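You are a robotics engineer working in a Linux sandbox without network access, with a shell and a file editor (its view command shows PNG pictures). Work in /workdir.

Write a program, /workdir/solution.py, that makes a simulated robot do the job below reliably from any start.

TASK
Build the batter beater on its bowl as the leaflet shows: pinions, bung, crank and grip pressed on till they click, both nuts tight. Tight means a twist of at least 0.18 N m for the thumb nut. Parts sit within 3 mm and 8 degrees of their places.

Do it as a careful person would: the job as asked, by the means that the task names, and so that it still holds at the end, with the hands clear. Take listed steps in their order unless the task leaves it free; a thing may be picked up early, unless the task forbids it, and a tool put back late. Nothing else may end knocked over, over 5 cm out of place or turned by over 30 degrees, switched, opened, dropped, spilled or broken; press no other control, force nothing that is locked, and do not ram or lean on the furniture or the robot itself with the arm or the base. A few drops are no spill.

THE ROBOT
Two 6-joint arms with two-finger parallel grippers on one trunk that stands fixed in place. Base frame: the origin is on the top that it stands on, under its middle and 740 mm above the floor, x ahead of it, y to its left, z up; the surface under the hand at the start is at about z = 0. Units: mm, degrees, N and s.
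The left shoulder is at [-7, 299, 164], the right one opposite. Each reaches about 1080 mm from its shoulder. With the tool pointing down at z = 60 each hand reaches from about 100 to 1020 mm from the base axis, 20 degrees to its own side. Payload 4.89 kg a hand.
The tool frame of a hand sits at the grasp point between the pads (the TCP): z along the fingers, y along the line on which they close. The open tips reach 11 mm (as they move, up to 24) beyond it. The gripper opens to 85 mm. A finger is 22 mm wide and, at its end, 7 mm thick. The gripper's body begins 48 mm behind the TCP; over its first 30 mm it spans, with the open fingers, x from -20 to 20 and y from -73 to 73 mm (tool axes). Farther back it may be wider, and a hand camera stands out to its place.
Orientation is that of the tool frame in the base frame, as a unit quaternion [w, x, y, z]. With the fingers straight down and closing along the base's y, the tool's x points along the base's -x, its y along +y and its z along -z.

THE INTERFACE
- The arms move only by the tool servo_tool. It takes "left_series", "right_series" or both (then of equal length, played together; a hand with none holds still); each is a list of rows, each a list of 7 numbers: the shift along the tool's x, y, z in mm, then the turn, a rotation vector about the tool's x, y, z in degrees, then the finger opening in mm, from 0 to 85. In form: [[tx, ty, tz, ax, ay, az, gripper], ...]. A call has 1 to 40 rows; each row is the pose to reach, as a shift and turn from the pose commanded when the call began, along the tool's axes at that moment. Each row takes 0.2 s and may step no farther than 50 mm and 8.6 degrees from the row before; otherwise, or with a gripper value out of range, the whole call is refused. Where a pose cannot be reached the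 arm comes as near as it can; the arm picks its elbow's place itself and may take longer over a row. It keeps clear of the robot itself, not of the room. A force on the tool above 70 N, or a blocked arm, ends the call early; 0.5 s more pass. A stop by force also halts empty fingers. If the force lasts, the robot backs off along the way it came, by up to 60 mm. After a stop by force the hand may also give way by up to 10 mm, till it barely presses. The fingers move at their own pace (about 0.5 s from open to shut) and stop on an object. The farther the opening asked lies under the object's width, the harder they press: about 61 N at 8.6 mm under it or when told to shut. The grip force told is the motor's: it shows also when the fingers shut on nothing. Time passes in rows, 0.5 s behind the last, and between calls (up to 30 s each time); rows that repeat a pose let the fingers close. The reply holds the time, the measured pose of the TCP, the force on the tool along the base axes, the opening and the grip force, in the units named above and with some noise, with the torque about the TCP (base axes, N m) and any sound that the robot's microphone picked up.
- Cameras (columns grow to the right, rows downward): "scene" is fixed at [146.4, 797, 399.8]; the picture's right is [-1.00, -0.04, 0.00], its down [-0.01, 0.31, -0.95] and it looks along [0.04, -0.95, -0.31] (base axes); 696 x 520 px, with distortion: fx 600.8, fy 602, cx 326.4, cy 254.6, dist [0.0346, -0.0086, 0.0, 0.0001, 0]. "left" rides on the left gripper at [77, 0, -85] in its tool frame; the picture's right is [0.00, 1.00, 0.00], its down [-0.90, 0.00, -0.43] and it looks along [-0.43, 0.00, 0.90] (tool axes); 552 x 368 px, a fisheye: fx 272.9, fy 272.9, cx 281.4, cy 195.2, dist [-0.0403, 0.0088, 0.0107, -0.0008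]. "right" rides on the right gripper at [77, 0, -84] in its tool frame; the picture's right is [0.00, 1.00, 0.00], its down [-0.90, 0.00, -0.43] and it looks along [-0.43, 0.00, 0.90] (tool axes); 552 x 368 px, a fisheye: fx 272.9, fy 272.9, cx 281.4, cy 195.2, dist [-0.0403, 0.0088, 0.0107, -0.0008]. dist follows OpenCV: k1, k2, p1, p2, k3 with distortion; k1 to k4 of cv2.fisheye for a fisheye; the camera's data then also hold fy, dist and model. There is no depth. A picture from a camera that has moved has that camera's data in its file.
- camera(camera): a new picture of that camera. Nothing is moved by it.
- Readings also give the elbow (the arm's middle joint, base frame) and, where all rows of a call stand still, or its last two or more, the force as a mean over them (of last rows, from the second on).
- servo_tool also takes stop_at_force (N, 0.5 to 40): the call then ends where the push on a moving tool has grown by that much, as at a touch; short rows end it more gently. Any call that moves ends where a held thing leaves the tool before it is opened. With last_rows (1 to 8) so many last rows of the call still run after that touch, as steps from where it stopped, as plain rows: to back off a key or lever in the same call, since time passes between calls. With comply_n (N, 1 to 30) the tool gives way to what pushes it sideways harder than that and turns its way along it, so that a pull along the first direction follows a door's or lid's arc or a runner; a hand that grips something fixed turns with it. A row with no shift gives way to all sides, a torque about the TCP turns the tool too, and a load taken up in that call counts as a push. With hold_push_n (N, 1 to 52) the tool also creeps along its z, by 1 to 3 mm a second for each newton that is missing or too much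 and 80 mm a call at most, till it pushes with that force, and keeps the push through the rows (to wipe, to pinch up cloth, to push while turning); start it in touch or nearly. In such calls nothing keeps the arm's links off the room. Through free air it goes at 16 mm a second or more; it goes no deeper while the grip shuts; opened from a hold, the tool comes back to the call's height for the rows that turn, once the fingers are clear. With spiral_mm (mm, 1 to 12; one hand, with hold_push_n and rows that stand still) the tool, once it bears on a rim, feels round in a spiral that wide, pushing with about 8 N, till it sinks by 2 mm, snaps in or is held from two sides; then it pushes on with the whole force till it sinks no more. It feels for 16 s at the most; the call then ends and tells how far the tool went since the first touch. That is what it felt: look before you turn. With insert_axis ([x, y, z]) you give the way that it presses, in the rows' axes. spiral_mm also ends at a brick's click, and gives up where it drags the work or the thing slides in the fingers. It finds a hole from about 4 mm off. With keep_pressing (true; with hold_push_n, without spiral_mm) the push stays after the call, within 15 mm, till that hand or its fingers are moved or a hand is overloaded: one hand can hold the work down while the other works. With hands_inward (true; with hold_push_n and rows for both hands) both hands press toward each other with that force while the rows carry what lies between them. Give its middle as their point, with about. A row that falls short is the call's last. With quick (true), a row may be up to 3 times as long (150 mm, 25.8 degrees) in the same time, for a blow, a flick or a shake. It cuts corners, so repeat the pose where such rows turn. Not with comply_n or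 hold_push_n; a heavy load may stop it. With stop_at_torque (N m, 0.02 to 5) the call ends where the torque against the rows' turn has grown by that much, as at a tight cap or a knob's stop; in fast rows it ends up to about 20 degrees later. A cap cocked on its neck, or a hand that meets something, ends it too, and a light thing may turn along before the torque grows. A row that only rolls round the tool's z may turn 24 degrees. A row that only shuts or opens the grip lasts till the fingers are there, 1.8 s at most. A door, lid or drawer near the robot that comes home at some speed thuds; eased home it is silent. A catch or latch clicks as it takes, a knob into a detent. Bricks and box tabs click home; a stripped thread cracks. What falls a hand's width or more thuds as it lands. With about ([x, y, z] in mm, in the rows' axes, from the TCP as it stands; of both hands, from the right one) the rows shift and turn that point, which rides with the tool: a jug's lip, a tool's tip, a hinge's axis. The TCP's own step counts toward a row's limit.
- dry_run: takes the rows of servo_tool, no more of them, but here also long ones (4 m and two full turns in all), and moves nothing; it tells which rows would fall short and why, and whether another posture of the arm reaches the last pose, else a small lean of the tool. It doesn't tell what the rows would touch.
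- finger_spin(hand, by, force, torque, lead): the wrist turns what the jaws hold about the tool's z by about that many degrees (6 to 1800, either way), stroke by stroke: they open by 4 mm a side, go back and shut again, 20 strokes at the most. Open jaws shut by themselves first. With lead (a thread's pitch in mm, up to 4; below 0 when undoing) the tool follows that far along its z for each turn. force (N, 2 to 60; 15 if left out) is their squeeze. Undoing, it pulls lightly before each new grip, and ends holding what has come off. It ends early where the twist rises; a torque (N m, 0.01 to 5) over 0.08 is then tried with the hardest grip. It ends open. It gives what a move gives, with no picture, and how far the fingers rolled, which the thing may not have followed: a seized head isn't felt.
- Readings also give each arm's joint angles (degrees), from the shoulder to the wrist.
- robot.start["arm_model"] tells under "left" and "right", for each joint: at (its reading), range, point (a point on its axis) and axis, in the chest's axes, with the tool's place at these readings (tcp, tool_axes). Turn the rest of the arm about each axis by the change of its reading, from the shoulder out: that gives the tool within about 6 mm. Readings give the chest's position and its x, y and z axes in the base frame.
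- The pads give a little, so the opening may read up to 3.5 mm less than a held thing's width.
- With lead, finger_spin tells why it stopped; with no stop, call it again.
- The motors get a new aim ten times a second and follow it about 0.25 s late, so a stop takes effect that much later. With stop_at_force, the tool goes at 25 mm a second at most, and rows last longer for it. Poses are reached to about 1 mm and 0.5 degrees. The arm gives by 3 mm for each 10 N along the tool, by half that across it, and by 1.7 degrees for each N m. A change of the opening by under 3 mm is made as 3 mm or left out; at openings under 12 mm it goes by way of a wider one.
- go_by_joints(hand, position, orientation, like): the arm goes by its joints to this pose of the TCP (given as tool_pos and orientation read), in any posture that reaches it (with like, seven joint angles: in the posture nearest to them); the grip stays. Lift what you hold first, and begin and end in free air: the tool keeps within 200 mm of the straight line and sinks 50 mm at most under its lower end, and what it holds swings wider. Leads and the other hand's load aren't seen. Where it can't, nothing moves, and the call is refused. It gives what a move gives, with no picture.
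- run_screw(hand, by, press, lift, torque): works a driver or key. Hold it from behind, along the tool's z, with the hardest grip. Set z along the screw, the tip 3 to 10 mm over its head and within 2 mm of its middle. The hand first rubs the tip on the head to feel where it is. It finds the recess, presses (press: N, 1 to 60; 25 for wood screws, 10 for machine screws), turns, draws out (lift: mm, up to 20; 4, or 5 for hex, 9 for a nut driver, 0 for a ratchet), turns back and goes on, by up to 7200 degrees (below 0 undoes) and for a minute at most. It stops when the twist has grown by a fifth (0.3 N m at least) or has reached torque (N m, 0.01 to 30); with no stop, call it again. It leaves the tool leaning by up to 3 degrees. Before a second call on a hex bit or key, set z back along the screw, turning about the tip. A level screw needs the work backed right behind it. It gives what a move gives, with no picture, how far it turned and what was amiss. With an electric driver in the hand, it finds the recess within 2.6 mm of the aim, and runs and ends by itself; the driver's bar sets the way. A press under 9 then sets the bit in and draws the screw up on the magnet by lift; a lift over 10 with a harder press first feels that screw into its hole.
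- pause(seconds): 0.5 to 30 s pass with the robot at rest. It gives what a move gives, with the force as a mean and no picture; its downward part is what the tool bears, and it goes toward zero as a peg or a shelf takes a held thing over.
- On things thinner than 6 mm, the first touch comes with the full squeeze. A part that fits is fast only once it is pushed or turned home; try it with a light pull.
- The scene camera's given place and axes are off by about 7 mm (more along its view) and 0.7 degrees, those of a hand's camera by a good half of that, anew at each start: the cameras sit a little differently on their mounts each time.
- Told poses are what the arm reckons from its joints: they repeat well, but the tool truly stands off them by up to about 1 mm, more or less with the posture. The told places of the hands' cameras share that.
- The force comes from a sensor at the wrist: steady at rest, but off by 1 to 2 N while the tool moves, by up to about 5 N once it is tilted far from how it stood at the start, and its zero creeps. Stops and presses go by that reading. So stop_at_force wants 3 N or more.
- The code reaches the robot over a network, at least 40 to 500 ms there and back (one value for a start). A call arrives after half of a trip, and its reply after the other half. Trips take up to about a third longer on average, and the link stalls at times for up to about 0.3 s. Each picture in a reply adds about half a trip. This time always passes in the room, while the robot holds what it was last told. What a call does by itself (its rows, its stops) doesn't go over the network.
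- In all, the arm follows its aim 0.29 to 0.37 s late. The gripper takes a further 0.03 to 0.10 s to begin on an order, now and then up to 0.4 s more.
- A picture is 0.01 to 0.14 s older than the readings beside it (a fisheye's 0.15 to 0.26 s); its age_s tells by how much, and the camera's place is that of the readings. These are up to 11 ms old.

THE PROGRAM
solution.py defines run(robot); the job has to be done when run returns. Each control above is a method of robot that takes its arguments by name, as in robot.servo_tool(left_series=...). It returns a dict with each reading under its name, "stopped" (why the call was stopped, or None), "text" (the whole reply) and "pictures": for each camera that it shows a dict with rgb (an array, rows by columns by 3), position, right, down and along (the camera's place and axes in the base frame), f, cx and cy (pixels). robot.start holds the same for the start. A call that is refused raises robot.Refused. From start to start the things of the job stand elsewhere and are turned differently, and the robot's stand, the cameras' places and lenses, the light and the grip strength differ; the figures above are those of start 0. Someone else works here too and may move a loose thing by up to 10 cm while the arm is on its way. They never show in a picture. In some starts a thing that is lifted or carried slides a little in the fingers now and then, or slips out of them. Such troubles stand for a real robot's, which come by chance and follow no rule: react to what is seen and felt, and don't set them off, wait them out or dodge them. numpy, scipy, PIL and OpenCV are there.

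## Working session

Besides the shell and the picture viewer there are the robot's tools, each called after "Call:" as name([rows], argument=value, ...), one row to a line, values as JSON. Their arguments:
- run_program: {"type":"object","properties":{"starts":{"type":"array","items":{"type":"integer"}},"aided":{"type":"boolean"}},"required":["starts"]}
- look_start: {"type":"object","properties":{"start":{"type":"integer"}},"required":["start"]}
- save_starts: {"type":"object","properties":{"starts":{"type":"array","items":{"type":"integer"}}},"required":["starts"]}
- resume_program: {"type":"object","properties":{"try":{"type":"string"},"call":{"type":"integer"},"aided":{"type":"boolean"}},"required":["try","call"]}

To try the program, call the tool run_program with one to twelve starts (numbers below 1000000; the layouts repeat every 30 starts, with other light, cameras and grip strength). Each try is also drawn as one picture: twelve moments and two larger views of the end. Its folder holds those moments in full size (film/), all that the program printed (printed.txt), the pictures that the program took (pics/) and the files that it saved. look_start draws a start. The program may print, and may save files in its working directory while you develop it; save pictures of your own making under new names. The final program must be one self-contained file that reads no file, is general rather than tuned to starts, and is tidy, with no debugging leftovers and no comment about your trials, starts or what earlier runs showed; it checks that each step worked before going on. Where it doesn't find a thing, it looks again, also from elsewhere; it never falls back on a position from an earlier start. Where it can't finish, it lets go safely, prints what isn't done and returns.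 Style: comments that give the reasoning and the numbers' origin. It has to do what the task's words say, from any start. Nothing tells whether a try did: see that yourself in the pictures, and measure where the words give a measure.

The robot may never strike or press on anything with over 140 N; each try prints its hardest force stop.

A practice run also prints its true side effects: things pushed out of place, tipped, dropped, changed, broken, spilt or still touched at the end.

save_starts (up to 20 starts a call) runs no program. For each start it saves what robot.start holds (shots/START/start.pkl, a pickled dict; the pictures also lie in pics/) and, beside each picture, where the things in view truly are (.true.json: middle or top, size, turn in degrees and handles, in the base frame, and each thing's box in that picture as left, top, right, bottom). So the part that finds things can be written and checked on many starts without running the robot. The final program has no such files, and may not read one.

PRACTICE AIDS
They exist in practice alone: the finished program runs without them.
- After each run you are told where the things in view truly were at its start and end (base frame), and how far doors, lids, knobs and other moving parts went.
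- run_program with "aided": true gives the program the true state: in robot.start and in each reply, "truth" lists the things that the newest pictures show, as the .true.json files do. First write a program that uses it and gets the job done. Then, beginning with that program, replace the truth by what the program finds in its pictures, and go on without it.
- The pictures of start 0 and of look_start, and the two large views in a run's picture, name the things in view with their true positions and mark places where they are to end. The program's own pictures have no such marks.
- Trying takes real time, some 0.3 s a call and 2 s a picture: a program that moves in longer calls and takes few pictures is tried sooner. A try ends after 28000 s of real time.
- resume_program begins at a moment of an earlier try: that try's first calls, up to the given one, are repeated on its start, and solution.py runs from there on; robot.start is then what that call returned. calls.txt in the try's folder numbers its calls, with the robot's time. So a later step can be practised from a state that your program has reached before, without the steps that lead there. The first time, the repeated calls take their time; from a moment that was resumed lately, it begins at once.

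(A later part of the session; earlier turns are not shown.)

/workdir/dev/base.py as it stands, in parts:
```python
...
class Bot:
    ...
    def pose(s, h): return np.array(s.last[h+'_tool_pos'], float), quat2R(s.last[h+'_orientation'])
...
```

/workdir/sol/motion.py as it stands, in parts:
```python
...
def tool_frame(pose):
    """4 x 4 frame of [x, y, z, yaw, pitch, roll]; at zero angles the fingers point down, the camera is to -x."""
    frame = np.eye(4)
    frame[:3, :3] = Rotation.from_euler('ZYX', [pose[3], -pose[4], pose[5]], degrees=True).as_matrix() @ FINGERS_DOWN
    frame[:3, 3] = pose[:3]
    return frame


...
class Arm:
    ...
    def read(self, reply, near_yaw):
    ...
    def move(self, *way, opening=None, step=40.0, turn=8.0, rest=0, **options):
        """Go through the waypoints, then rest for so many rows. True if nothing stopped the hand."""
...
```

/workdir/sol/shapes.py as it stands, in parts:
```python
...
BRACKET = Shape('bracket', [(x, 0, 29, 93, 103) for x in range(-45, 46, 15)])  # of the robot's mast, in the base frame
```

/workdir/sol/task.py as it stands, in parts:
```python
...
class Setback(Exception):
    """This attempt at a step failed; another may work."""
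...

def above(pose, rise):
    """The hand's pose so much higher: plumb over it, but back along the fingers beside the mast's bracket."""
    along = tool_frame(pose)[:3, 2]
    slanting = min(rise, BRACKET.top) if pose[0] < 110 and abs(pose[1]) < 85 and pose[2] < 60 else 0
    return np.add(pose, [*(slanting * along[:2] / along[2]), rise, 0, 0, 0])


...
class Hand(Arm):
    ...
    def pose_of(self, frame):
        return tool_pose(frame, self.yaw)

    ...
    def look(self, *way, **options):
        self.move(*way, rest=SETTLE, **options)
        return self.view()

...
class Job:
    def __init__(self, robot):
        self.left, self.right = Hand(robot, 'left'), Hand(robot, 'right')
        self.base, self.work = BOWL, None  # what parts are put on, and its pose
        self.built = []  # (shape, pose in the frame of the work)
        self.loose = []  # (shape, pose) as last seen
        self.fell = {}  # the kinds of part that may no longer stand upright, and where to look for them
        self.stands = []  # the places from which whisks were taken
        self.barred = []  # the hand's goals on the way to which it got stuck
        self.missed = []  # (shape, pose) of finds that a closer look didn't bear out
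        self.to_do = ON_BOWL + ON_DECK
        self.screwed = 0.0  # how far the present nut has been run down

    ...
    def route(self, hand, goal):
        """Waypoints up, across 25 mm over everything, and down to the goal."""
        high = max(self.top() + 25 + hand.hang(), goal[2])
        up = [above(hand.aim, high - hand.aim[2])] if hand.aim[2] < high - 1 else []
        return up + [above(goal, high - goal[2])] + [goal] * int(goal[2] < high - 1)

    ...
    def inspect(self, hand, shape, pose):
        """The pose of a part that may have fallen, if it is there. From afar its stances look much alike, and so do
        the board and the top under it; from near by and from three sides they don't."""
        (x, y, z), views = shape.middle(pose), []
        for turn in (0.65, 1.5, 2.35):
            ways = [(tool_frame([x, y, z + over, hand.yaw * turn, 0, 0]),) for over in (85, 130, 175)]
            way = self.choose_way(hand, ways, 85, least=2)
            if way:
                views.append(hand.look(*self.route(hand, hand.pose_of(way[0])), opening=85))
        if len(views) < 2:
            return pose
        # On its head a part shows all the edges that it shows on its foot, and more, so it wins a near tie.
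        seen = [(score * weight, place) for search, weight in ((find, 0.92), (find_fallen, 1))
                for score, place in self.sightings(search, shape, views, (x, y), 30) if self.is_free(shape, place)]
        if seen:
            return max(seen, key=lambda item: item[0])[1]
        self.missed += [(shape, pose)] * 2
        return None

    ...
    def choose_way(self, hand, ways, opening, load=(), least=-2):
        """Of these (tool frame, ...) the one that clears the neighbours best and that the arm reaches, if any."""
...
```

```bash
cd /workdir && sed -n 420,600p sol/task.py
```

```text
            raise Setback('the fingers met something on their way down')

    def shut_on(self, hand, step, pose, goal):
        centring = [goal] * 3 if np.linalg.norm(goal[:3] - hand.pose[:3]) > 0.8 else []
        hand.move(*centring, 0)
        if abs(hand.gap - step.width) > 3:
            gap = hand.gap
            hand.let_go()
            self.missed.append((step.shape, pose))
            raise Setback(f'the jaws shut to {gap:.1f} mm on the {step.shape.name}')
        hand.load, hand.held, hand.origin = step, np.linalg.inv(hand.frame) @ pose, pose

    def take(self, hand, step, pose):
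        """Take a standing part from above; the hand leans a little only where the other arm's foot is in the way.
        Gives the part's pose if it can't be taken so."""
        shape, level = step.shape, pose[2, 3]
        shifts = (0, 24, -24) if shape is BRIDGE else (0,)  # along it, where something stands beside its middle
        manners = [(hand.yaw * turn, pitch, shift)
                   for pitch in (0, 5, -5, 10, -10) for turn in (1, 1.5, 2, 0.65, 2.35) for shift in shifts]
        ways = [(self.grasp_frame(step, pose, *manner), *manner) for manner in manners]
        for opening, least in ((step.width + 16, 1), (step.width + 8, -2)):  # less wide where a neighbour is close
            way = self.choose_way(hand, ways, opening, least=least)
            if way:
                break
        else:
            return pose

        def goal():
            return hand.pose_of(self.grasp_frame(step, pose, *way[1:]))

        views = [hand.look(*self.route(hand, above(goal(), 70)), opening=opening)]
        # The hand shades the part now, so less likeness has to do.
        seen = find(shape, views, [level + shape.bottom], around(pose, 7), count=3, least=0.6 * shape.least)
        if not seen:
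            self.missed.append((shape, pose))
            raise Setback(f'the {shape.name} was no longer there')
        pose = seen[0][1]
        self.reach_down(hand, goal())
        # Seen from two heights, the part's height comes out as well, and so its place along the fingers' width.
        views.append(hand.view())
        if shape is WHISK:
            pose = fit_leaning(pose, views, step.tips, 1)
        else:
            pose = fit(shape, pose, views, (1, 1, 1, 0.2, 0.2, 3 * bool(shape.period)), 3.5)
        if likeness(shape, pose, views[1:]) < 0.5 * shape.least:
            self.barred.append(hand.aim.copy())  # a neighbour may hide it from this side
            raise Setback(f'the {shape.name} was not between the fingers')
        if shape in self.fell and 180 in shape.falls:
            stance = foot_or_head(shape, upright(pose, level), views)
            if tilt_of(stance):
                return stance
        # Of the part's like turns, the one is kept that puts the hand at step.yaw over the work.
        extra = goal()[3] - step.yaw - yaw_of(pose)
        pose, middle = pose @ rigid(yaw=extra - (wrap(extra, shape.period) if shape.period else 0)), hand.held[1, 3]
        self.shut_on(hand, step, pose, goal())
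        hand.origin = upright(pose, level)
        if shape is WHISK:  # the jaws have changed its lean, while its foot stayed in the stand
            hand.held = np.linalg.inv(hand.frame) @ fit_leaning(hand.origin, [hand.view()], 0, 0.1)
            self.stands.append(hand.origin[:3, 3])
        # The jaws right it between their faces, and centre it as they did the last part.
        hand.held = twist([0, 0, 0, -math.degrees(hand.held[1, 2]), 0, 0]) @ hand.held
        hand.held[1, 3] = np.clip(middle, -1, 1)
        hand.move(above(hand.aim, 25), step=10)
        return None

    def plan_rescue(self, hand, step, pose, must_tip=False):
        """How to take a stray part and where to set it down: its pose, the grip, its width, and its new pose."""
        shape, tilt = step.shape, tilt_of(pose)
        grips = [grip for grip in rescue_grips(step, tilt) if not (must_tip and grip[2] == tilt)]
        poses = [pose @ rigid(yaw=yaw) for yaw in range(0, 360, 360 if tilt % 180 else int(shape.period or 30))]
        for least, (grip, width, release) in itertools.product((2, -2), grips):
            pick = self.choose_way(hand, [(pose @ grip, pose) for pose in poses], width + 10, least=least)
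            if pick is None:
                continue
            spots = self.stands if shape is WHISK and not release else BARE
            stance = shape.centred(shape.stance(release))
            sites = [rigid(*spot, yaw) @ stance for spot in spots for yaw in range(0, 360, 30)]
            load = apply(np.linalg.inv(grip), shape.points[::5])
            for site in sorted(sites, key=lambda site: abs(hand.pose_of(site @ grip)[3] - hand.yaw) // 45):
                # A part that is only moved has to be left so that it can then be tipped.
                if self.choose_way(hand, [(site @ grip,)], width + 8, load, least) and (
                        not tilt or release != tilt or self.plan_rescue(hand, step, site, must_tip=True)):
                    return pick[1], grip, width, site
        return None

    def rescue(self, hand, step, pose):
        """Set a stray part down where it can be taken as usual, or at least nearer to that."""
        shapes = tilt_of(pose) and step.shape.lying.values() or [step.shape]
        plan = self.plan_rescue(hand, step, pose)
        if plan is None:
            raise Setback(f'the hand found no way to the {step.shape.name}')
        pose, grip, width, place = plan
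        views = [hand.look(*self.route(hand, above(hand.pose_of(pose @ grip), 70)), opening=width + 10)]
        fits = [(shape, fit_fallen(shape, pose, views, 5)) for shape in shapes]
        shape, pose = max(fits, key=lambda item: likeness(*item, views))
        if least_likeness(shape, pose, views) < 0.12:
            self.missed.append((step.shape, pose))
            raise Setback(f'the {shape.name} was no longer there')
        self.reach_down(hand, hand.pose_of(pose @ grip))
        views.append(hand.view())
        pose = fit_fallen(shape, pose, views)
        goal = hand.pose_of(pose @ grip)
        if step.shape is WHISK:  # two degrees of slope put its foot beside the stand's hole
            pose = fit_propped(shape, pose, views)
        self.shut_on(hand, replace(step, shape=shape, width=width), pose, goal)
        hand.move(above(hand.aim, self.top() + 25 + hand.hang() - hand.aim[2]), step=20)
        self.fell[step.shape] = place[:2, 3]
        self.set_down(hand, place)

    def fetch(self, hand, step):
        """Find the part and take it. After anything unforeseen, all loose parts are looked for anew."""
        for _ in range(5):
            pose = self.locate(hand, step.shape)
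            try:
                stray = pose if tilt_of(pose) else self.take(hand, step, pose)
                if stray is None:
                    return
                self.rescue(hand, step, stray)
            except Setback:
                self.loose = []
                hand.move(above(hand.aim, 45), step=15)
                raise
        raise Setback(f'the {step.shape.name} did not stay on its foot')

    def refit_load(self, hand, view):
        """Bring the pose of the part in the jaws up to date. It may slide along the fingers, and seldom across them
        or round. One picture hardly tells these moves apart, so each freer one has to match it clearly better."""
        shape, start = hand.load.shape, view.tool @ hand.held
        pads = view.tool @ rigid(z=FINGER_TIP - 4)
        turn = 1.5 * bool(shape.period)

        def best(acrosses, downs, swings, slack, handicap):
            poses = [pads @ twist([across, 0, down, 0, swing, 0]) @ np.linalg.inv(pads) @ start
                     for across in acrosses for down in downs for swing in swings]
            pose = fit(shape, likeliest(shape, poses, [view]), [view], slack, about=pads)
            return likeness(shape, pose, [view]) - handicap, pose

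        _, pose = max(best([0], [0], [0], (0, 0.3, 0.4, 0, 0, turn), 0),
                      best([0], np.arange(-8, shape.top - hand.load.tips), [0], (0, 0.3, 1, 0, 0, turn), 0.03),
                      best(range(-9, 10, 3), range(0, 13, 3), range(-15, 16, 3), (1.5, 0.3, 1.5, 0.5, 2, turn), 0.27),
                      key=lambda option: option[0])
        hand.held = np.linalg.inv(view.tool) @ pose

    # ---- putting it on

    def tool_for(self, hand, place, z):
        """The hand's pose that has its part at this place and height on the work."""
        return hand.pose_of(self.work @ raised(place, z) @ np.linalg.inv(hand.held))

    def height_of_load(self, hand):
        return (np.linalg.inv(self.work) @ hand.frame @ hand.held)[2, 3]

    def target(self, hand, view, step):
        """The part's place on the work, and its place for entering: they differ where the peg has play."""
        place = entry = rigid(*step.place)
        if step.shape is BUSH:
            entry = rigid(*self.whisk_lean(hand, view, step.place)) @ place
        elif step.shape is PINION:
            # It meshes with the drive gear as that stands: 18 teeth against 10.
            gear = self.turned_part(hand, view, GEAR, 10, (0.3, 0.3, 0.3, 0, 0, 2))
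            meshing = rigid(yaw=-1.8 * wrap(yaw_of(gear), GEAR.period))
            place = entry = rigid(*self.whisk_lean(hand, view, step.place)) @ place @ meshing
        elif step.shape is GRIP:
            crank = self.turned_part(hand, view, CRANK, 30, (0.3, 0.3, 0.7, 1.5, 1.5, 2))
            place = entry = rigid(*apply(crank, [*CRANK_PIN, CRANK.top])[:2])
        return place, entry

    def approach(self, hand, step):
        """Bring the part to 5 mm over its entry. Gives what target gives."""
        for _ in range(4):
            over = self.top() + 25 - step.shape.bottom - self.work[2, 3]
            view = hand.look(*self.route(hand, self.tool_for(hand, rigid(*step.place), over)))
            self.refit_load(hand, view)
            if not self.see_work(hand, view):
                continue
            place, entry = self.target(hand, view, step)
            way = [self.tool_for(hand, entry, z) for z in (over - 5, step.entry + 5)]
            view = hand.look(*way, step=5, stop_at_force=5)
            self.refit_load(hand, view)
            if self.see_work(hand, view):
                return place, entry
```

```bash
cd /workdir && python - <<'E'
import re
p='sol/task.py'
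s=open(p).read()
old='''def above(pose, rise):
    """The hand's pose so much higher: plumb over it, but back along the fingers beside the mast's bracket."""
    along = tool_frame(pose)[:3, 2]
    slanting = min(rise, BRACKET.top) if pose[0] < 110 and abs(pose[1]) < 85 and pose[2] < 60 else 0
'''
new='''def by_mast(x, y):
    """Whether a hand over this place is hemmed in by the mast and its bracket."""
    return x < 110 and abs(y) < 85


def above(pose, rise):
    """The hand's pose so much higher: plumb over it, but back along the fingers beside the mast's bracket."""
    along = tool_frame(pose)[:3, 2]
    slanting = min(rise, BRACKET.top) if by_mast(*pose[:2]) and pose[2] < 60 else 0
'''
assert old in s
s=s.replace(old,new)
old='''        for turn in (0.65, 1.5, 2.35):
            ways = [(tool_frame([x, y, z + over, hand.yaw * turn, 0, 0]),) for over in (85, 130, 175)]
            way = self.choose_way(hand, ways, 85, least=2)
            if way:
                views.append(hand.look(*self.route(hand, hand.pose_of(way[0])), opening=85))
'''
new='''        for turn in (0.65, 1.5, 2.35):
            ways = [(tool_frame([x, y, z + over, hand.yaw * turn, 0, 0]),) for over in (85, 130, 175)]
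            way, before = self.choose_way(hand, ways, 85, least=2), hand.aim.copy()
            if way:
                *way, goal = self.route(hand, hand.pose_of(way[0]))
                views.append(hand.look(*way, goal, opening=85))
                if by_mast(x, y):  # the only way out is the way in
                    hand.move(*way[::-1], before)
'''
assert old in s
s=s.replace(old,new)
old='''        if plan is None:
            raise Setback(f'the hand found no way to the {step.shape.name}')
'''
new='''        if plan is None:
            self.missed.append((step.shape, pose))
            raise Setback(f'the hand found no way to the {step.shape.name}')
'''
assert old in s
s=s.replace(old,new)
s=s.replace("self.missed = []  # (shape, pose) of finds that a closer look didn't bear out","self.missed = []  # (shape, pose) of finds that came to nothing")
open(p,'w').write(s)
E
cat sol/head.py sol/motion.py sol/shapes.py sol/vision.py sol/task.py > solution.py && python -m py_compile solution.py && (python -m pyflakes solution.py 2>&1 | head); awk 'length>120' solution.py | wc -l; cp -r sol bak/sol_066; cp solution.py bak/solution_066.py; wc -l solution.py
```

```text
python3.13: No module named pyflakes
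0
1611 solution.py
```

Call:
run_program(starts=[88,96,97,98,99,100,101,102,103,104,105,106])

```text
start 88: the program ran to its end; ended at 1143 s after 530 calls; force stops 0; side effects: none; picture: runs/066_start88/film.png
truly, at the start (base frame, mm): whisking bowl middle [161.0, -17.0, 44.0], turned -78.0 degrees; wire whisk head middle [192.0, 245.0, 64.0], turned -90.0 degrees; wire whisk head middle [192.0, 155.0, 64.0], turned -90.0 degrees; gear deck middle [52.0, 200.0, 39.0], turned -90.0 degrees; beater bush middle [5.0, -164.0, 17.0], turned -90.0 degrees; bridge post middle [121.0, -164.0, 24.0], turned -90.0 degrees; beater bush middle [5.0, -230.0, 17.0], turned -90.0 degrees; bridge post middle [121.0, -230.0, 24.0], turned -90.0 degrees; gear washer middle [121.0, -296.0, 15.0], turned -90.0 degrees; drive gear middle [188.0, -168.0, 38.0], turned -90.0 degrees; gear bridge middle [262.0, 200.0, 15.0], turned 0.0 degrees; small pinion middle [63.0, -164.0, 15.0], turned -90.0 degrees; thumb nut middle [5.0, -296.0, 17.0], turned -90.0 degrees; small pinion middle [63.0, -230.0, 15.0], turned -90.0 degrees; thumb nut middle [63.0, -296.0, 17.0], turned -90.0 degrees; beater crank middle [258.0, -204.0, 22.0], turned -90.0 degrees
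truly, at the end (base frame, mm): whisking bowl middle [164.0, -21.0, 44.0], turned -82.0 degrees; wire whisk head middle [158.0, 13.0, 59.0], turned -82.0 degrees; gear deck middle [164.0, -20.0, 109.0], turned -79.0 degrees; beater bush middle [157.0, 14.0, 95.0], turned 31.0 degrees; bridge post middle [118.0, -28.0, 106.0], turned -172.0 degrees; bridge post middle [209.0, -11.0, 106.0], turned -172.0 degrees; drive gear middle [164.0, -20.0, 130.0], turned -82.0 degrees; gear bridge middle [163.0, -20.0, 124.0], turned -79.0 degrees; small pinion middle [158.0, 14.0, 107.0], turned -78.0 degrees; thumb nut middle [209.0, -12.0, 136.0], turned -102.0 degrees; small pinion middle [169.0, -53.0, 107.0], turned -76.0 degrees; thumb nut middle [119.0, -28.0, 136.0], turned -104.0 degrees; beater crank middle [168.0, -45.0, 157.0], turned -78.0 degrees; crank grip middle [173.0, -68.0, 171.0], turned -79.0 degrees; filler bung middle [130.0, -60.0, 96.0], turned -79.0 degrees; parts board middle [130.0, -230.0, 5.0], turned -90.0 degrees
Trying again: the post was not between the fingers.
The batter beater is built.

start 96: the program ran to its end; ended at 1011 s after 525 calls; force stops 0; side effects: none; picture: runs/066_start96/film.png
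truly, at the start (base frame, mm): whisking bowl middle [173.0, -4.0, 44.0], turned -91.0 degrees; wire whisk head middle [192.0, 245.0, 64.0], turned -90.0 degrees; wire whisk head middle [192.0, 155.0, 64.0], turned -90.0 degrees; gear deck middle [52.0, 200.0, 39.0], turned -90.0 degrees; bridge post middle [121.0, -230.0, 24.0], turned -90.0 degrees; gear washer middle [121.0, -296.0, 15.0], turned -90.0 degrees; drive gear middle [188.0, -168.0, 38.0], turned -90.0 degrees; gear bridge middle [262.0, 200.0, 15.0], turned 0.0 degrees; thumb nut middle [5.0, -296.0, 17.0], turned -90.0 degrees; thumb nut middle [63.0, -296.0, 17.0], turned -90.0 degrees; beater crank middle [258.0, -204.0, 22.0], turned -90.0 degrees; crank grip middle [185.0, -238.0, 27.0], turned -90.0 degrees; filler bung middle [185.0, -298.0, 19.0], turned -90.0 degrees; batter beater leaflet middle [441.0, -245.0, 133.0], turned -93.0 degrees
truly, at the end (base frame, mm): whisking bowl middle [175.0, -4.0, 44.0], turned -92.0 degrees; wire whisk head middle [175.0, 30.0, 59.0], turned -92.0 degrees; wire whisk head middle [174.0, -38.0, 59.0], turned -90.0 degrees; gear deck middle [175.0, -3.0, 109.0], turned -89.0 degrees; beater bush middle [175.0, -37.0, 95.0], turned 1.0 degrees; bridge post middle [128.0, -4.0, 106.0], turned 179.0 degrees; beater bush middle [174.0, 31.0, 95.0], turned -88.0 degrees; bridge post middle [220.0, -3.0, 106.0], turned 179.0 degrees; gear washer middle [175.0, -3.0, 98.0], turned -124.0 degrees; drive gear middle [175.0, -4.0, 130.0], turned -89.0 degrees; gear bridge middle [174.0, -4.0, 124.0], turned -89.0 degrees; small pinion middle [174.0, 31.0, 107.0], turned -91.0 degrees; thumb nut middle [221.0, -3.0, 136.0], turned -110.0 degrees; small pinion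 middle [175.0, -37.0, 107.0], turned -88.0 degrees; thumb nut middle [129.0, -4.0, 136.0], turned -111.0 degrees; beater crank middle [175.0, -29.0, 157.0], turned -88.0 degrees
The batter beater is built.

start 97: the program ran to its end; ended at 1010 s after 500 calls; force stops 0; side effects: none; picture: runs/066_start97/film.png
truly, at the start (base frame, mm): whisking bowl middle [168.0, -28.0, 44.0], turned -90.0 degrees; wire whisk head middle [192.0, 245.0, 64.0], turned -90.0 degrees; wire whisk head middle [192.0, 155.0, 64.0], turned -90.0 degrees; gear deck middle [52.0, 200.0, 39.0], turned -90.0 degrees; beater bush middle [5.0, -164.0, 17.0], turned -90.0 degrees; bridge post middle [121.0, -164.0, 24.0], turned -90.0 degrees; beater bush middle [5.0, -230.0, 17.0], turned -90.0 degrees; bridge post middle [121.0, -230.0, 24.0], turned -90.0 degrees; gear washer middle [121.0, -296.0, 15.0], turned -90.0 degrees; drive gear middle [188.0, -168.0, 38.0], turned -90.0 degrees; gear bridge middle [262.0, 200.0, 15.0], turned 0.0 degrees; small pinion middle [63.0, -164.0, 15.0], turned -90.0 degrees; thumb nut middle [5.0, -296.0, 17.0], turned -90.0 degrees; small pinion middle [63.0, -230.0, 15.0], turned -90.0 degrees; thumb nut middle [63.0, -296.0, 17.0], turned -90.0 degrees; beater crank middle [258.0, -204.0, 22.0], turned -90.0 degrees
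truly, at the end (base frame, mm): whisking bowl middle [173.0, -28.0, 44.0], turned -95.0 degrees; wire whisk head middle [175.0, 7.0, 59.0], turned -95.0 degrees; gear deck middle [173.0, -27.0, 109.0], turned -92.0 degrees; drive gear middle [173.0, -27.0, 130.0], turned -92.0 degrees; gear bridge middle [173.0, -27.0, 124.0], turned -92.0 degrees; small pinion middle [174.0, 8.0, 107.0], turned -95.0 degrees; thumb nut middle [219.0, -29.0, 136.0], turned -113.0 degrees; small pinion middle [172.0, -61.0, 107.0], turned -94.0 degrees; thumb nut middle [127.0, -25.0, 136.0], turned -117.0 degrees; beater crank middle [173.0, -52.0, 157.0], turned -91.0 degrees; crank grip middle [172.0, -76.0, 170.0], turned -93.0 degrees; filler bung middle [132.0, -59.0, 96.0], turned -91.0 degrees; parts board middle [130.0, -230.0, 5.0], turned -90.0 degrees; parts board middle [130.0, 190.0, 11.0], turned -90.0 degrees; batter beater leaflet middle [467.0, -302.0, 133.0], turned -92.0 degrees
The batter beater is built.

start 98: the program ran to its end; ended at 1099 s after 532 calls; force stops 0; side effects: none; picture: runs/066_start98/film.png
truly, at the start (base frame, mm): whisking bowl middle [144.0, -17.0, 44.0], turned -87.0 degrees; wire whisk head middle [192.0, 245.0, 64.0], turned -90.0 degrees; wire whisk head middle [192.0, 155.0, 64.0], turned -90.0 degrees; gear deck middle [52.0, 200.0, 39.0], turned -90.0 degrees; beater bush middle [5.0, -164.0, 17.0], turned -90.0 degrees; bridge post middle [121.0, -164.0, 24.0], turned -90.0 degrees; beater bush middle [5.0, -230.0, 17.0], turned -90.0 degrees; bridge post middle [121.0, -230.0, 24.0], turned -90.0 degrees; gear washer middle [121.0, -296.0, 15.0], turned -90.0 degrees; drive gear middle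 [188.0, -168.0, 38.0], turned -90.0 degrees; gear bridge middle [262.0, 200.0, 15.0], turned 0.0 degrees; small pinion middle [63.0, -164.0, 15.0], turned -90.0 degrees; thumb nut middle [5.0, -296.0, 17.0], turned -90.0 degrees; small pinion middle [63.0, -230.0, 15.0], turned -90.0 degrees; thumb nut middle [63.0, -296.0, 17.0], turned -90.0 degrees; beater crank middle [258.0, -204.0, 22.0], turned -90.0 degrees
truly, at the end (base frame, mm): whisking bowl middle [171.0, -20.0, 44.0], turned -85.0 degrees; wire whisk head middle [167.0, 14.0, 59.0], turned -84.0 degrees; gear deck middle [171.0, -19.0, 109.0], turned -83.0 degrees; drive gear middle [171.0, -20.0, 130.0], turned -81.0 degrees; gear bridge middle [170.0, -19.0, 124.0], turned -83.0 degrees; small pinion middle [166.0, 14.0, 107.0], turned -87.0 degrees; thumb nut middle [216.0, -13.0, 136.0], turned -103.0 degrees; small pinion middle [174.0, -53.0, 107.0], turned -87.0 degrees; thumb nut middle [125.0, -25.0, 136.0], turned -104.0 degrees; beater crank middle [174.0, -45.0, 157.0], turned -82.0 degrees; crank grip middle [178.0, -69.0, 170.0], turned -83.0 degrees; filler bung middle [135.0, -57.0, 96.0], turned -83.0 degrees; parts board middle [130.0, -230.0, 5.0], turned -90.0 degrees; parts board middle [130.0, 190.0, 11.0], turned -90.0 degrees; batter beater leaflet middle [437.0, -323.0, 133.0], turned -83.0 degrees
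Trying again: the bush was not between the fingers.
The batter beater is built.

start 99: the program ran to its end; ended at 1053 s after 511 calls; force stops 0; side effects: none; picture: runs/066_start99/film.png
truly, at the start (base frame, mm): whisking bowl middle [162.0, -9.0, 44.0], turned -93.0 degrees; wire whisk head middle [192.0, 245.0, 64.0], turned -90.0 degrees; gear deck middle [52.0, 200.0, 39.0], turned -90.0 degrees; beater bush middle [5.0, -164.0, 17.0], turned -90.0 degrees; bridge post middle [121.0, -164.0, 24.0], turned -90.0 degrees; beater bush middle [5.0, -230.0, 17.0], turned -90.0 degrees; bridge post middle [121.0, -230.0, 24.0], turned -90.0 degrees; gear washer middle [121.0, -296.0, 15.0], turned -90.0 degrees; drive gear middle [188.0, -168.0, 38.0], turned -90.0 degrees; gear bridge middle [262.0, 200.0, 15.0], turned 0.0 degrees; thumb nut middle [5.0, -296.0, 17.0], turned -90.0 degrees; small pinion middle [63.0, -230.0, 15.0], turned -90.0 degrees; thumb nut middle [63.0, -296.0, 17.0], turned -90.0 degrees; beater crank middle [258.0, -204.0, 22.0], turned -90.0 degrees; crank grip middle [185.0, -238.0, 27.0], turned -90.0 degrees; filler bung middle [185.0, -298.0, 19.0], turned -90.0 degrees
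truly, at the end (base frame, mm): whisking bowl middle [166.0, -6.0, 44.0], turned -95.0 degrees; wire whisk head middle [168.0, 28.0, 59.0], turned -91.0 degrees; gear deck middle [166.0, -5.0, 109.0], turned -93.0 degrees; beater bush middle [168.0, 28.0, 95.0], turned -4.0 degrees; bridge post middle [120.0, -2.0, 106.0], turned 176.0 degrees; bridge post middle [211.0, -8.0, 106.0], turned 176.0 degrees; drive gear middle [166.0, -6.0, 130.0], turned -92.0 degrees; gear bridge middle [165.0, -5.0, 124.0], turned -94.0 degrees; small pinion middle [168.0, 28.0, 107.0], turned -95.0 degrees; thumb nut middle [212.0, -8.0, 136.0], turned -116.0 degrees; small pinion middle [163.0, -40.0, 107.0], turned -93.0 degrees; thumb nut middle [120.0, -3.0, 136.0], turned -115.0 degrees; beater crank middle [164.0, -31.0, 157.0], turned -93.0 degrees; crank grip middle [162.0, -55.0, 170.0], turned -93.0 degrees; filler bung middle [124.0, -36.0, 96.0], turned -93.0 degrees; parts board middle [130.0, -230.0, 5.0], turned -90.0 degrees
The batter beater is built.

start 100: the program ran to its end; ended at 974 s after 509 calls; force stops 0; side effects: none; picture: runs/066_start100/film.png
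truly, at the start (base frame, mm): whisking bowl middle [167.0, -33.0, 44.0], turned -89.0 degrees; wire whisk head middle [194.0, 231.0, 64.0], turned -91.0 degrees; wire whisk head middle [193.0, 141.0, 64.0], turned -91.0 degrees; gear deck middle [53.0, 188.0, 39.0], turned -91.0 degrees; beater bush middle [5.0, -164.0, 17.0], turned -90.0 degrees; bridge post middle [121.0, -164.0, 24.0], turned -90.0 degrees; beater bush middle [5.0, -230.0, 17.0], turned -90.0 degrees; bridge post middle [121.0, -230.0, 24.0], turned -90.0 degrees; gear washer middle [121.0, -296.0, 15.0], turned -90.0 degrees; drive gear middle [188.0, -168.0, 38.0], turned -90.0 degrees; gear bridge middle [263.0, 186.0, 15.0], turned -1.0 degrees; small pinion middle [63.0, -164.0, 15.0], turned -90.0 degrees; thumb nut middle [5.0, -296.0, 17.0], turned -90.0 degrees; small pinion middle [63.0, -230.0, 15.0], turned -90.0 degrees; thumb nut middle [63.0, -296.0, 17.0], turned -90.0 degrees; beater crank middle [258.0, -204.0, 22.0], turned -90.0 degrees
truly, at the end (base frame, mm): whisking bowl middle [170.0, -36.0, 44.0], turned -92.0 degrees; wire whisk head middle [171.0, -1.0, 59.0], turned -92.0 degrees; gear deck middle [170.0, -35.0, 109.0], turned -92.0 degrees; drive gear middle [170.0, -35.0, 130.0], turned -89.0 degrees; gear bridge middle [170.0, -35.0, 124.0], turned -92.0 degrees; small pinion middle [171.0, -1.0, 107.0], turned -95.0 degrees; thumb nut middle [216.0, -36.0, 136.0], turned -113.0 degrees; small pinion middle [169.0, -69.0, 107.0], turned -94.0 degrees; thumb nut middle [124.0, -33.0, 136.0], turned -113.0 degrees; beater crank middle [170.0, -60.0, 157.0], turned -91.0 degrees; crank grip middle [169.0, -85.0, 170.0], turned -92.0 degrees; filler bung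 middle [129.0, -66.0, 96.0], turned -92.0 degrees; parts board middle [130.0, -230.0, 5.0], turned -90.0 degrees; parts board middle [131.0, 177.0, 11.0], turned -91.0 degrees; batter beater leaflet middle [464.0, -265.0, 133.0], turned -101.0 degrees
The batter beater is built.

start 101: the program ran to its end; ended at 1047 s after 510 calls; force stops 0; side effects: none; picture: runs/066_start101/film.png
truly, at the start (base frame, mm): whisking bowl middle [139.0, -16.0, 44.0], turned -92.0 degrees; wire whisk head middle [193.0, 244.0, 64.0], turned -91.0 degrees; wire whisk head middle [191.0, 154.0, 64.0], turned -91.0 degrees; gear deck middle [52.0, 201.0, 39.0], turned -91.0 degrees; beater bush middle [5.0, -230.0, 17.0], turned -90.0 degrees; gear washer middle [121.0, -296.0, 15.0], turned -90.0 degrees; drive gear middle [188.0, -168.0, 38.0], turned -90.0 degrees; gear bridge middle [262.0, 198.0, 15.0], turned -1.0 degrees; thumb nut middle [5.0, -296.0, 17.0], turned -90.0 degrees; small pinion middle [63.0, -230.0, 15.0], turned -90.0 degrees; thumb nut middle [63.0, -296.0, 17.0], turned -90.0 degrees; beater crank middle [258.0, -204.0, 22.0], turned -90.0 degrees; crank grip middle [185.0, -238.0, 27.0], turned -90.0 degrees; filler bung middle [185.0, -298.0, 19.0], turned -90.0 degrees; batter beater leaflet middle [428.0, -315.0, 133.0], turned -89.0 degrees
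truly, at the end (base frame, mm): whisking bowl middle [170.0, -14.0, 44.0], turned -95.0 degrees; wire whisk head middle [173.0, 21.0, 59.0], turned -97.0 degrees; gear deck middle [170.0, -13.0, 109.0], turned -93.0 degrees; bridge post middle [124.0, -11.0, 106.0], turned 177.0 degrees; drive gear middle [170.0, -13.0, 130.0], turned -94.0 degrees; gear bridge middle [170.0, -13.0, 124.0], turned -93.0 degrees; small pinion middle [172.0, 21.0, 107.0], turned -94.0 degrees; thumb nut middle [216.0, -15.0, 136.0], turned -112.0 degrees; small pinion middle [168.0, -47.0, 107.0], turned -93.0 degrees; thumb nut middle [124.0, -11.0, 136.0], turned -112.0 degrees; beater crank middle [169.0, -38.0, 157.0], turned -93.0 degrees; crank grip middle [168.0, -62.0, 171.0], turned -93.0 degrees; filler bung middle [129.0, -44.0, 96.0], turned -93.0 degrees; parts board middle [130.0, -230.0, 5.0], turned -90.0 degrees; parts board middle [130.0, 189.0, 11.0], turned -91.0 degrees; batter beater leaflet middle [428.0, -315.0, 133.0], turned -89.0 degrees
The batter beater is built.

start 102: the program ran to its end; ended at 1147 s after 547 calls; force stops 0; side effects: none; picture: runs/066_start102/film.png
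truly, at the start (base frame, mm): whisking bowl middle [163.0, -20.0, 44.0], turned -82.0 degrees; wire whisk head middle [192.0, 245.0, 64.0], turned -90.0 degrees; wire whisk head middle [192.0, 155.0, 64.0], turned -90.0 degrees; gear deck middle [52.0, 200.0, 39.0], turned -90.0 degrees; beater bush middle [5.0, -164.0, 17.0], turned -90.0 degrees; bridge post middle [121.0, -164.0, 24.0], turned -90.0 degrees; beater bush middle [5.0, -230.0, 17.0], turned -90.0 degrees; bridge post middle [121.0, -230.0, 24.0], turned -90.0 degrees; gear washer middle [121.0, -296.0, 15.0], turned -90.0 degrees; drive gear middle [188.0, -168.0, 38.0], turned -90.0 degrees; gear bridge middle [262.0, 200.0, 15.0], turned 0.0 degrees; small pinion middle [63.0, -164.0, 15.0], turned -90.0 degrees; thumb nut middle [5.0, -296.0, 17.0], turned -90.0 degrees; small pinion middle [63.0, -230.0, 15.0], turned -90.0 degrees; thumb nut middle [63.0, -296.0, 17.0], turned -90.0 degrees; beater crank middle [258.0, -204.0, 22.0], turned -90.0 degrees
truly, at the end (base frame, mm): whisking bowl middle [166.0, -22.0, 44.0], turned -83.0 degrees; wire whisk head middle [161.0, 12.0, 59.0], turned -83.0 degrees; gear deck middle [165.0, -21.0, 109.0], turned -80.0 degrees; beater bush middle [160.0, 13.0, 95.0], turned 11.0 degrees; bridge post middle [120.0, -29.0, 106.0], turned -170.0 degrees; bridge post middle [210.0, -13.0, 106.0], turned -170.0 degrees; drive gear middle [166.0, -22.0, 130.0], turned -79.0 degrees; gear bridge middle [165.0, -21.0, 124.0], turned -80.0 degrees; small pinion middle [160.0, 13.0, 107.0], turned -84.0 degrees; thumb nut middle [211.0, -13.0, 136.0], turned -100.0 degrees; small pinion middle [171.0, -54.0, 107.0], turned -82.0 degrees; thumb nut middle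 [120.0, -29.0, 136.0], turned -100.0 degrees; beater crank middle [170.0, -46.0, 157.0], turned -79.0 degrees; crank grip middle [175.0, -70.0, 170.0], turned -79.0 degrees; filler bung middle [132.0, -61.0, 96.0], turned -79.0 degrees; parts board middle [130.0, -230.0, 5.0], turned -90.0 degrees
Trying again: the pinion was not between the fingers.
Trying again: the pinion slipped out.
The batter beater is built.

start 103: the program ran to its end; ended at 1240 s after 463 calls; force stops 0; side effects: none; picture: runs/066_start103/film.png
truly, at the start (base frame, mm): whisking bowl middle [146.0, -6.0, 44.0], turned -94.0 degrees; wire whisk head middle [192.0, 245.0, 64.0], turned -90.0 degrees; wire whisk head middle [192.0, 155.0, 64.0], turned -90.0 degrees; gear deck middle [52.0, 200.0, 39.0], turned -90.0 degrees; beater bush middle [5.0, -164.0, 17.0], turned -90.0 degrees; bridge post middle [121.0, -164.0, 24.0], turned -90.0 degrees; beater bush middle [5.0, -230.0, 17.0], turned -90.0 degrees; gear washer middle [121.0, -296.0, 15.0], turned -90.0 degrees; drive gear middle [188.0, -168.0, 38.0], turned -90.0 degrees; gear bridge middle [262.0, 200.0, 15.0], turned 0.0 degrees; small pinion middle [63.0, -164.0, 15.0], turned -90.0 degrees; thumb nut middle [5.0, -296.0, 17.0], turned -90.0 degrees; small pinion middle [63.0, -230.0, 15.0], turned -90.0 degrees; thumb nut middle [63.0, -296.0, 17.0], turned -90.0 degrees; beater crank middle [258.0, -204.0, 22.0], turned -90.0 degrees; crank grip middle [185.0, -238.0, 27.0], turned -90.0 degrees
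truly, at the end (base frame, mm): whisking bowl middle [168.0, -8.0, 44.0], turned -95.0 degrees; wire whisk head middle [171.0, 26.0, 59.0], turned -95.0 degrees; wire whisk head middle [165.0, -42.0, 59.0], turned -94.0 degrees; gear deck middle [169.0, -9.0, 109.0], turned -95.0 degrees; beater bush middle [117.0, 70.0, 9.0], turned 163.0 degrees; bridge post middle [121.0, -164.0, 24.0], turned -90.0 degrees; beater bush middle [172.0, 26.0, 95.0], turned -38.0 degrees; bridge post middle [121.0, -230.0, 24.0], turned -90.0 degrees; gear washer middle [121.0, -296.0, 15.0], turned -90.0 degrees; drive gear middle [188.0, -168.0, 38.0], turned -90.0 degrees; gear bridge middle [262.0, 200.0, 15.0], turned 0.0 degrees; small pinion middle [63.0, -164.0, 15.0], turned -90.0 degrees; thumb nut middle [5.0, -296.0, 17.0], turned -90.0 degrees; small pinion middle [63.0, -230.0, 15.0], turned -90.0 degrees; thumb nut middle [63.0, -296.0, 17.0], turned -90.0 degrees; beater crank middle [258.0, -204.0, 22.0], turned -90.0 degrees
Trying again: the bush slipped out.
Trying again: the bush slipped out.
Trying again: the hand found no way to the bush.
Trying again: the fingers met something on their way down.
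Trying again: the fingers met something on their way down.
Trying again: the fingers met something on their way down.
Trying again: the bush was no longer there.
Stopped: no bush was found. Not done: bush, bung, washer, drive gear, pinion, pinion, post, post, bridge, thumb nut, thumb nut, crank, grip

start 104: the program ran to its end; ended at 1088 s after 513 calls; force stops 0; side effects: none; picture: runs/066_start104/film.png
truly, at the start (base frame, mm): whisking bowl middle [133.0, -24.0, 44.0], turned -93.0 degrees; wire whisk head middle [192.0, 245.0, 64.0], turned -90.0 degrees; wire whisk head middle [192.0, 155.0, 64.0], turned -90.0 degrees; gear deck middle [52.0, 200.0, 39.0], turned -90.0 degrees; bridge post middle [121.0, -164.0, 24.0], turned -90.0 degrees; beater bush middle [5.0, -230.0, 17.0], turned -90.0 degrees; bridge post middle [121.0, -230.0, 24.0], turned -90.0 degrees; gear washer middle [121.0, -296.0, 15.0], turned -90.0 degrees; drive gear middle [188.0, -168.0, 38.0], turned -90.0 degrees; gear bridge middle [262.0, 200.0, 15.0], turned 0.0 degrees; thumb nut middle [5.0, -296.0, 17.0], turned -90.0 degrees; small pinion middle [63.0, -230.0, 15.0], turned -90.0 degrees; thumb nut middle [63.0, -296.0, 17.0], turned -90.0 degrees; beater crank middle [258.0, -204.0, 22.0], turned -90.0 degrees; crank grip middle [185.0, -238.0, 27.0], turned -90.0 degrees; filler bung middle [185.0, -298.0, 19.0], turned -90.0 degrees
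truly, at the end (base frame, mm): whisking bowl middle [171.0, -27.0, 44.0], turned -97.0 degrees; wire whisk head middle [167.0, -61.0, 59.0], turned -96.0 degrees; wire whisk head middle [174.0, 7.0, 59.0], turned -97.0 degrees; gear deck middle [171.0, -27.0, 109.0], turned -94.0 degrees; beater bush middle [173.0, 8.0, 95.0], turned -5.0 degrees; bridge post middle [125.0, -23.0, 106.0], turned 176.0 degrees; bridge post middle [216.0, -30.0, 106.0], turned 176.0 degrees; gear washer middle [171.0, -27.0, 98.0], turned -129.0 degrees; drive gear middle [171.0, -27.0, 130.0], turned -94.0 degrees; gear bridge middle [170.0, -26.0, 124.0], turned -95.0 degrees; small pinion middle [173.0, 7.0, 107.0], turned -97.0 degrees; thumb nut middle [217.0, -30.0, 136.0], turned -116.0 degrees; small pinion middle [168.0, -61.0, 107.0], turned -93.0 degrees; thumb nut middle [125.0, -23.0, 136.0], turned -116.0 degrees; beater crank middle [169.0, -52.0, 157.0], turned -94.0 degrees; crank grip middle [168.0, -76.0, 170.0], turned -96.0 degrees
The batter beater is built.

start 105: the program ran to its end; ended at 1044 s after 525 calls; force stops 0; side effects: none; picture: runs/066_start105/film.png
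truly, at the start (base frame, mm): whisking bowl middle [176.0, -3.0, 44.0], turned -91.0 degrees; wire whisk head middle [192.0, 245.0, 64.0], turned -90.0 degrees; wire whisk head middle [192.0, 155.0, 64.0], turned -90.0 degrees; gear deck middle [52.0, 200.0, 39.0], turned -90.0 degrees; beater bush middle [5.0, -164.0, 17.0], turned -90.0 degrees; bridge post middle [121.0, -164.0, 24.0], turned -90.0 degrees; beater bush middle [5.0, -230.0, 17.0], turned -90.0 degrees; bridge post middle [121.0, -230.0, 24.0], turned -90.0 degrees; gear washer middle [121.0, -296.0, 15.0], turned -90.0 degrees; drive gear middle [188.0, -168.0, 38.0], turned -90.0 degrees; gear bridge middle [262.0, 200.0, 15.0], turned 0.0 degrees; small pinion middle [63.0, -164.0, 15.0], turned -90.0 degrees; thumb nut middle [5.0, -296.0, 17.0], turned -90.0 degrees; small pinion middle [63.0, -230.0, 15.0], turned -90.0 degrees; thumb nut middle [63.0, -296.0, 17.0], turned -90.0 degrees; beater crank middle [258.0, -204.0, 22.0], turned -90.0 degrees
truly, at the end (base frame, mm): whisking bowl middle [181.0, -5.0, 44.0], turned -96.0 degrees; wire whisk head middle [184.0, 30.0, 59.0], turned -95.0 degrees; gear deck middle [181.0, -5.0, 109.0], turned -93.0 degrees; drive gear middle [181.0, -5.0, 130.0], turned -93.0 degrees; gear bridge middle [181.0, -4.0, 124.0], turned -93.0 degrees; small pinion middle [183.0, 30.0, 107.0], turned -98.0 degrees; thumb nut middle [135.0, -2.0, 136.0], turned -116.0 degrees; small pinion middle [179.0, -38.0, 107.0], turned -96.0 degrees; thumb nut middle [227.0, -7.0, 136.0], turned -112.0 degrees; beater crank middle [179.0, -30.0, 157.0], turned -93.0 degrees; crank grip middle [178.0, -54.0, 170.0], turned -93.0 degrees; filler bung middle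 [139.0, -35.0, 96.0], turned -93.0 degrees; parts board middle [130.0, -230.0, 5.0], turned -90.0 degrees; parts board middle [130.0, 190.0, 11.0], turned -90.0 degrees; batter beater leaflet middle [464.0, -261.0, 133.0], turned -101.0 degrees
Trying again: the pinion was not between the fingers.
The batter beater is built.

start 106: the program ran to its end; ended at 1154 s after 556 calls; force stops 0; side effects: none; picture: runs/066_start106/film.png
truly, at the start (base frame, mm): whisking bowl middle [155.0, -20.0, 44.0], turned -75.0 degrees; wire whisk head middle [192.0, 245.0, 64.0], turned -90.0 degrees; wire whisk head middle [192.0, 155.0, 64.0], turned -90.0 degrees; gear deck middle [52.0, 200.0, 39.0], turned -90.0 degrees; beater bush middle [5.0, -164.0, 17.0], turned -90.0 degrees; bridge post middle [121.0, -164.0, 24.0], turned -90.0 degrees; beater bush middle [5.0, -230.0, 17.0], turned -90.0 degrees; bridge post middle [121.0, -230.0, 24.0], turned -90.0 degrees; gear washer middle [121.0, -296.0, 15.0], turned -90.0 degrees; drive gear middle [188.0, -168.0, 38.0], turned -90.0 degrees; gear bridge middle [262.0, 200.0, 15.0], turned 0.0 degrees; small pinion middle [63.0, -164.0, 15.0], turned -90.0 degrees; thumb nut middle [5.0, -296.0, 17.0], turned -90.0 degrees; small pinion middle [63.0, -230.0, 15.0], turned -90.0 degrees; thumb nut middle [63.0, -296.0, 17.0], turned -90.0 degrees; beater crank middle [258.0, -204.0, 22.0], turned -90.0 degrees
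truly, at the end (base frame, mm): whisking bowl middle [170.0, -22.0, 44.0], turned -79.0 degrees; wire whisk head middle [176.0, -55.0, 59.0], turned -81.0 degrees; wire whisk head middle [163.0, 11.0, 59.0], turned -79.0 degrees; gear deck middle [169.0, -22.0, 109.0], turned -79.0 degrees; bridge post middle [124.0, -30.0, 106.0], turned -169.0 degrees; beater bush middle [163.0, 12.0, 95.0], turned -76.0 degrees; bridge post middle [214.0, -13.0, 106.0], turned -169.0 degrees; drive gear middle [169.0, -22.0, 130.0], turned -80.0 degrees; gear bridge middle [169.0, -22.0, 124.0], turned -79.0 degrees; small pinion middle [163.0, 11.0, 107.0], turned -81.0 degrees; thumb nut middle [214.0, -14.0, 136.0], turned -101.0 degrees; small pinion middle [175.0, -55.0, 107.0], turned -79.0 degrees; thumb nut middle [124.0, -31.0, 136.0], turned -102.0 degrees; beater crank middle [173.0, -46.0, 157.0], turned -80.0 degrees; crank grip middle [178.0, -70.0, 171.0], turned -80.0 degrees; filler bung middle [136.0, -62.0, 96.0], turned -79.0 degrees
The batter beater is built.
```

```bash
cd /workdir && ls runs/066_start103 runs/066_start103/film && ls runs/066_start103/pics | wc -l && cat runs/066_start103/calls.txt | sed -n 1,470p | awk '{$1=$1};1' | cut -c1-160 | grep -v dry_run | tail -190
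```

```text
runs/066_start103:
calls.txt
film
film.png
pics
printed.txt
solution.py

runs/066_start103/film:
00_0s.png
01_32s.png
02_85s.png
03_109s.png
04_146s.png
05_210s.png
06_290s.png
07_433s.png
08_585s.png
09_770s.png
10_1132s.png
11_1240s.png
318
230 430.9 s servo_tool
231 430.9 s camera
232 432.6 s servo_tool
233 433.4 s servo_tool
234 435.1 s servo_tool
235 436.0 s servo_tool
236 438.7 s servo_tool
237 440.1 s servo_tool
238 441.8 s servo_tool
239 441.9 s camera
240 445.0 s servo_tool
241 445.1 s camera
242 446.8 s servo_tool
243 446.9 s camera
244 448.4 s servo_tool
245 448.4 s camera
246 476.1 s servo_tool
247 476.2 s camera
248 477.9 s servo_tool
249 478.0 s camera
250 479.5 s servo_tool
251 479.5 s camera
252 507.4 s servo_tool
253 507.5 s camera
254 509.2 s servo_tool
255 509.3 s camera
256 510.8 s servo_tool
257 510.8 s camera
259 541.2 s servo_tool
260 541.2 s camera
262 545.2 s servo_tool
263 545.3 s camera
265 548.9 s servo_tool
266 549.0 s camera
267 551.7 s servo_tool
268 556.2 s servo_tool
269 556.3 s camera
270 558.0 s servo_tool
271 558.0 s camera
272 559.5 s servo_tool
273 559.6 s camera
274 585.2 s servo_tool
275 585.3 s camera
276 587.0 s servo_tool
277 587.1 s camera
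278 588.6 s servo_tool
279 588.6 s camera
280 619.0 s servo_tool
281 619.1 s camera
282 620.8 s servo_tool
283 620.9 s camera
284 622.4 s servo_tool
285 622.4 s camera
287 653.1 s servo_tool
288 653.2 s camera
290 657.2 s servo_tool
291 657.3 s camera
293 660.9 s servo_tool
294 660.9 s camera
297 669.6 s servo_tool
298 669.7 s camera
299 673.4 s servo_tool
300 674.7 s servo_tool
301 678.4 s servo_tool
302 678.4 s camera
303 680.1 s servo_tool
304 680.2 s camera
305 681.7 s servo_tool
306 681.8 s camera
307 706.5 s servo_tool
308 706.5 s camera
309 708.2 s servo_tool
310 708.3 s camera
311 709.8 s servo_tool
312 709.9 s camera
313 737.8 s servo_tool
314 737.9 s camera
315 739.6 s servo_tool
316 739.7 s camera
317 741.2 s servo_tool
318 741.3 s camera
320 773.0 s servo_tool
321 773.1 s camera
323 777.1 s servo_tool
324 777.1 s camera
326 780.8 s servo_tool
327 780.8 s camera
336 792.2 s servo_tool
337 792.3 s camera
338 795.9 s servo_tool
339 797.1 s servo_tool
340 800.8 s servo_tool
341 800.9 s camera
342 802.6 s servo_tool
343 802.6 s camera
344 804.1 s servo_tool
345 804.2 s camera
346 832.5 s servo_tool
347 832.6 s camera
348 834.3 s servo_tool
349 834.4 s camera
350 835.9 s servo_tool
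351 836.0 s camera
352 865.0 s servo_tool
353 865.1 s camera
354 866.8 s servo_tool
355 866.9 s camera
356 868.4 s servo_tool
357 868.5 s camera
359 893.3 s servo_tool
360 893.4 s camera
362 897.6 s servo_tool
363 897.6 s camera
365 901.7 s servo_tool
366 901.8 s camera
379 910.7 s servo_tool
380 910.8 s camera
381 914.5 s servo_tool
382 916.0 s servo_tool
383 919.7 s servo_tool
384 919.7 s camera
385 921.4 s servo_tool
386 921.5 s camera
387 923.0 s servo_tool
388 923.1 s camera
389 955.5 s servo_tool
390 955.6 s camera
391 957.3 s servo_tool
392 957.4 s camera
393 958.9 s servo_tool
394 958.9 s camera
395 983.2 s servo_tool
396 983.2 s camera
397 985.1 s servo_tool
398 985.1 s camera
399 986.6 s servo_tool
400 986.7 s camera
402 1018.5 s servo_tool
403 1018.6 s camera
405 1022.6 s servo_tool
406 1022.6 s camera
408 1026.2 s servo_tool
409 1026.3 s camera
414 1036.8 s servo_tool
415 1036.9 s camera
416 1038.2 s servo_tool
417 1041.5 s servo_tool
418 1041.5 s camera
419 1043.3 s servo_tool
420 1043.3 s camera
421 1044.9 s servo_tool
422 1044.9 s camera
423 1074.7 s servo_tool
424 1074.7 s camera
425 1076.5 s servo_tool
426 1076.5 s camera
427 1078.0 s servo_tool
428 1078.1 s camera
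429 1103.2 s servo_tool
430 1103.2 s camera
431 1104.9 s servo_tool
432 1105.0 s camera
433 1106.5 s servo_tool
434 1106.6 s camera
435 1128.5 s servo_tool
436 1128.6 s camera
437 1130.3 s servo_tool
438 1130.3 s camera
439 1131.8 s servo_tool
440 1131.9 s camera
441 1163.8 s servo_tool
442 1163.9 s camera
443 1165.6 s servo_tool
444 1165.7 s camera
445 1167.2 s servo_tool
446 1167.2 s camera
447 1201.3 s servo_tool
448 1201.4 s camera
449 1203.1 s servo_tool
450 1203.2 s camera
451 1204.7 s servo_tool
452 1204.8 s camera
454 1225.7 s servo_tool
455 1225.7 s camera
457 1230.1 s servo_tool
458 1230.2 s camera
460 1234.6 s servo_tool
461 1234.7 s camera
462 1238.7 s servo_tool
463 1239.5 s servo_tool
```

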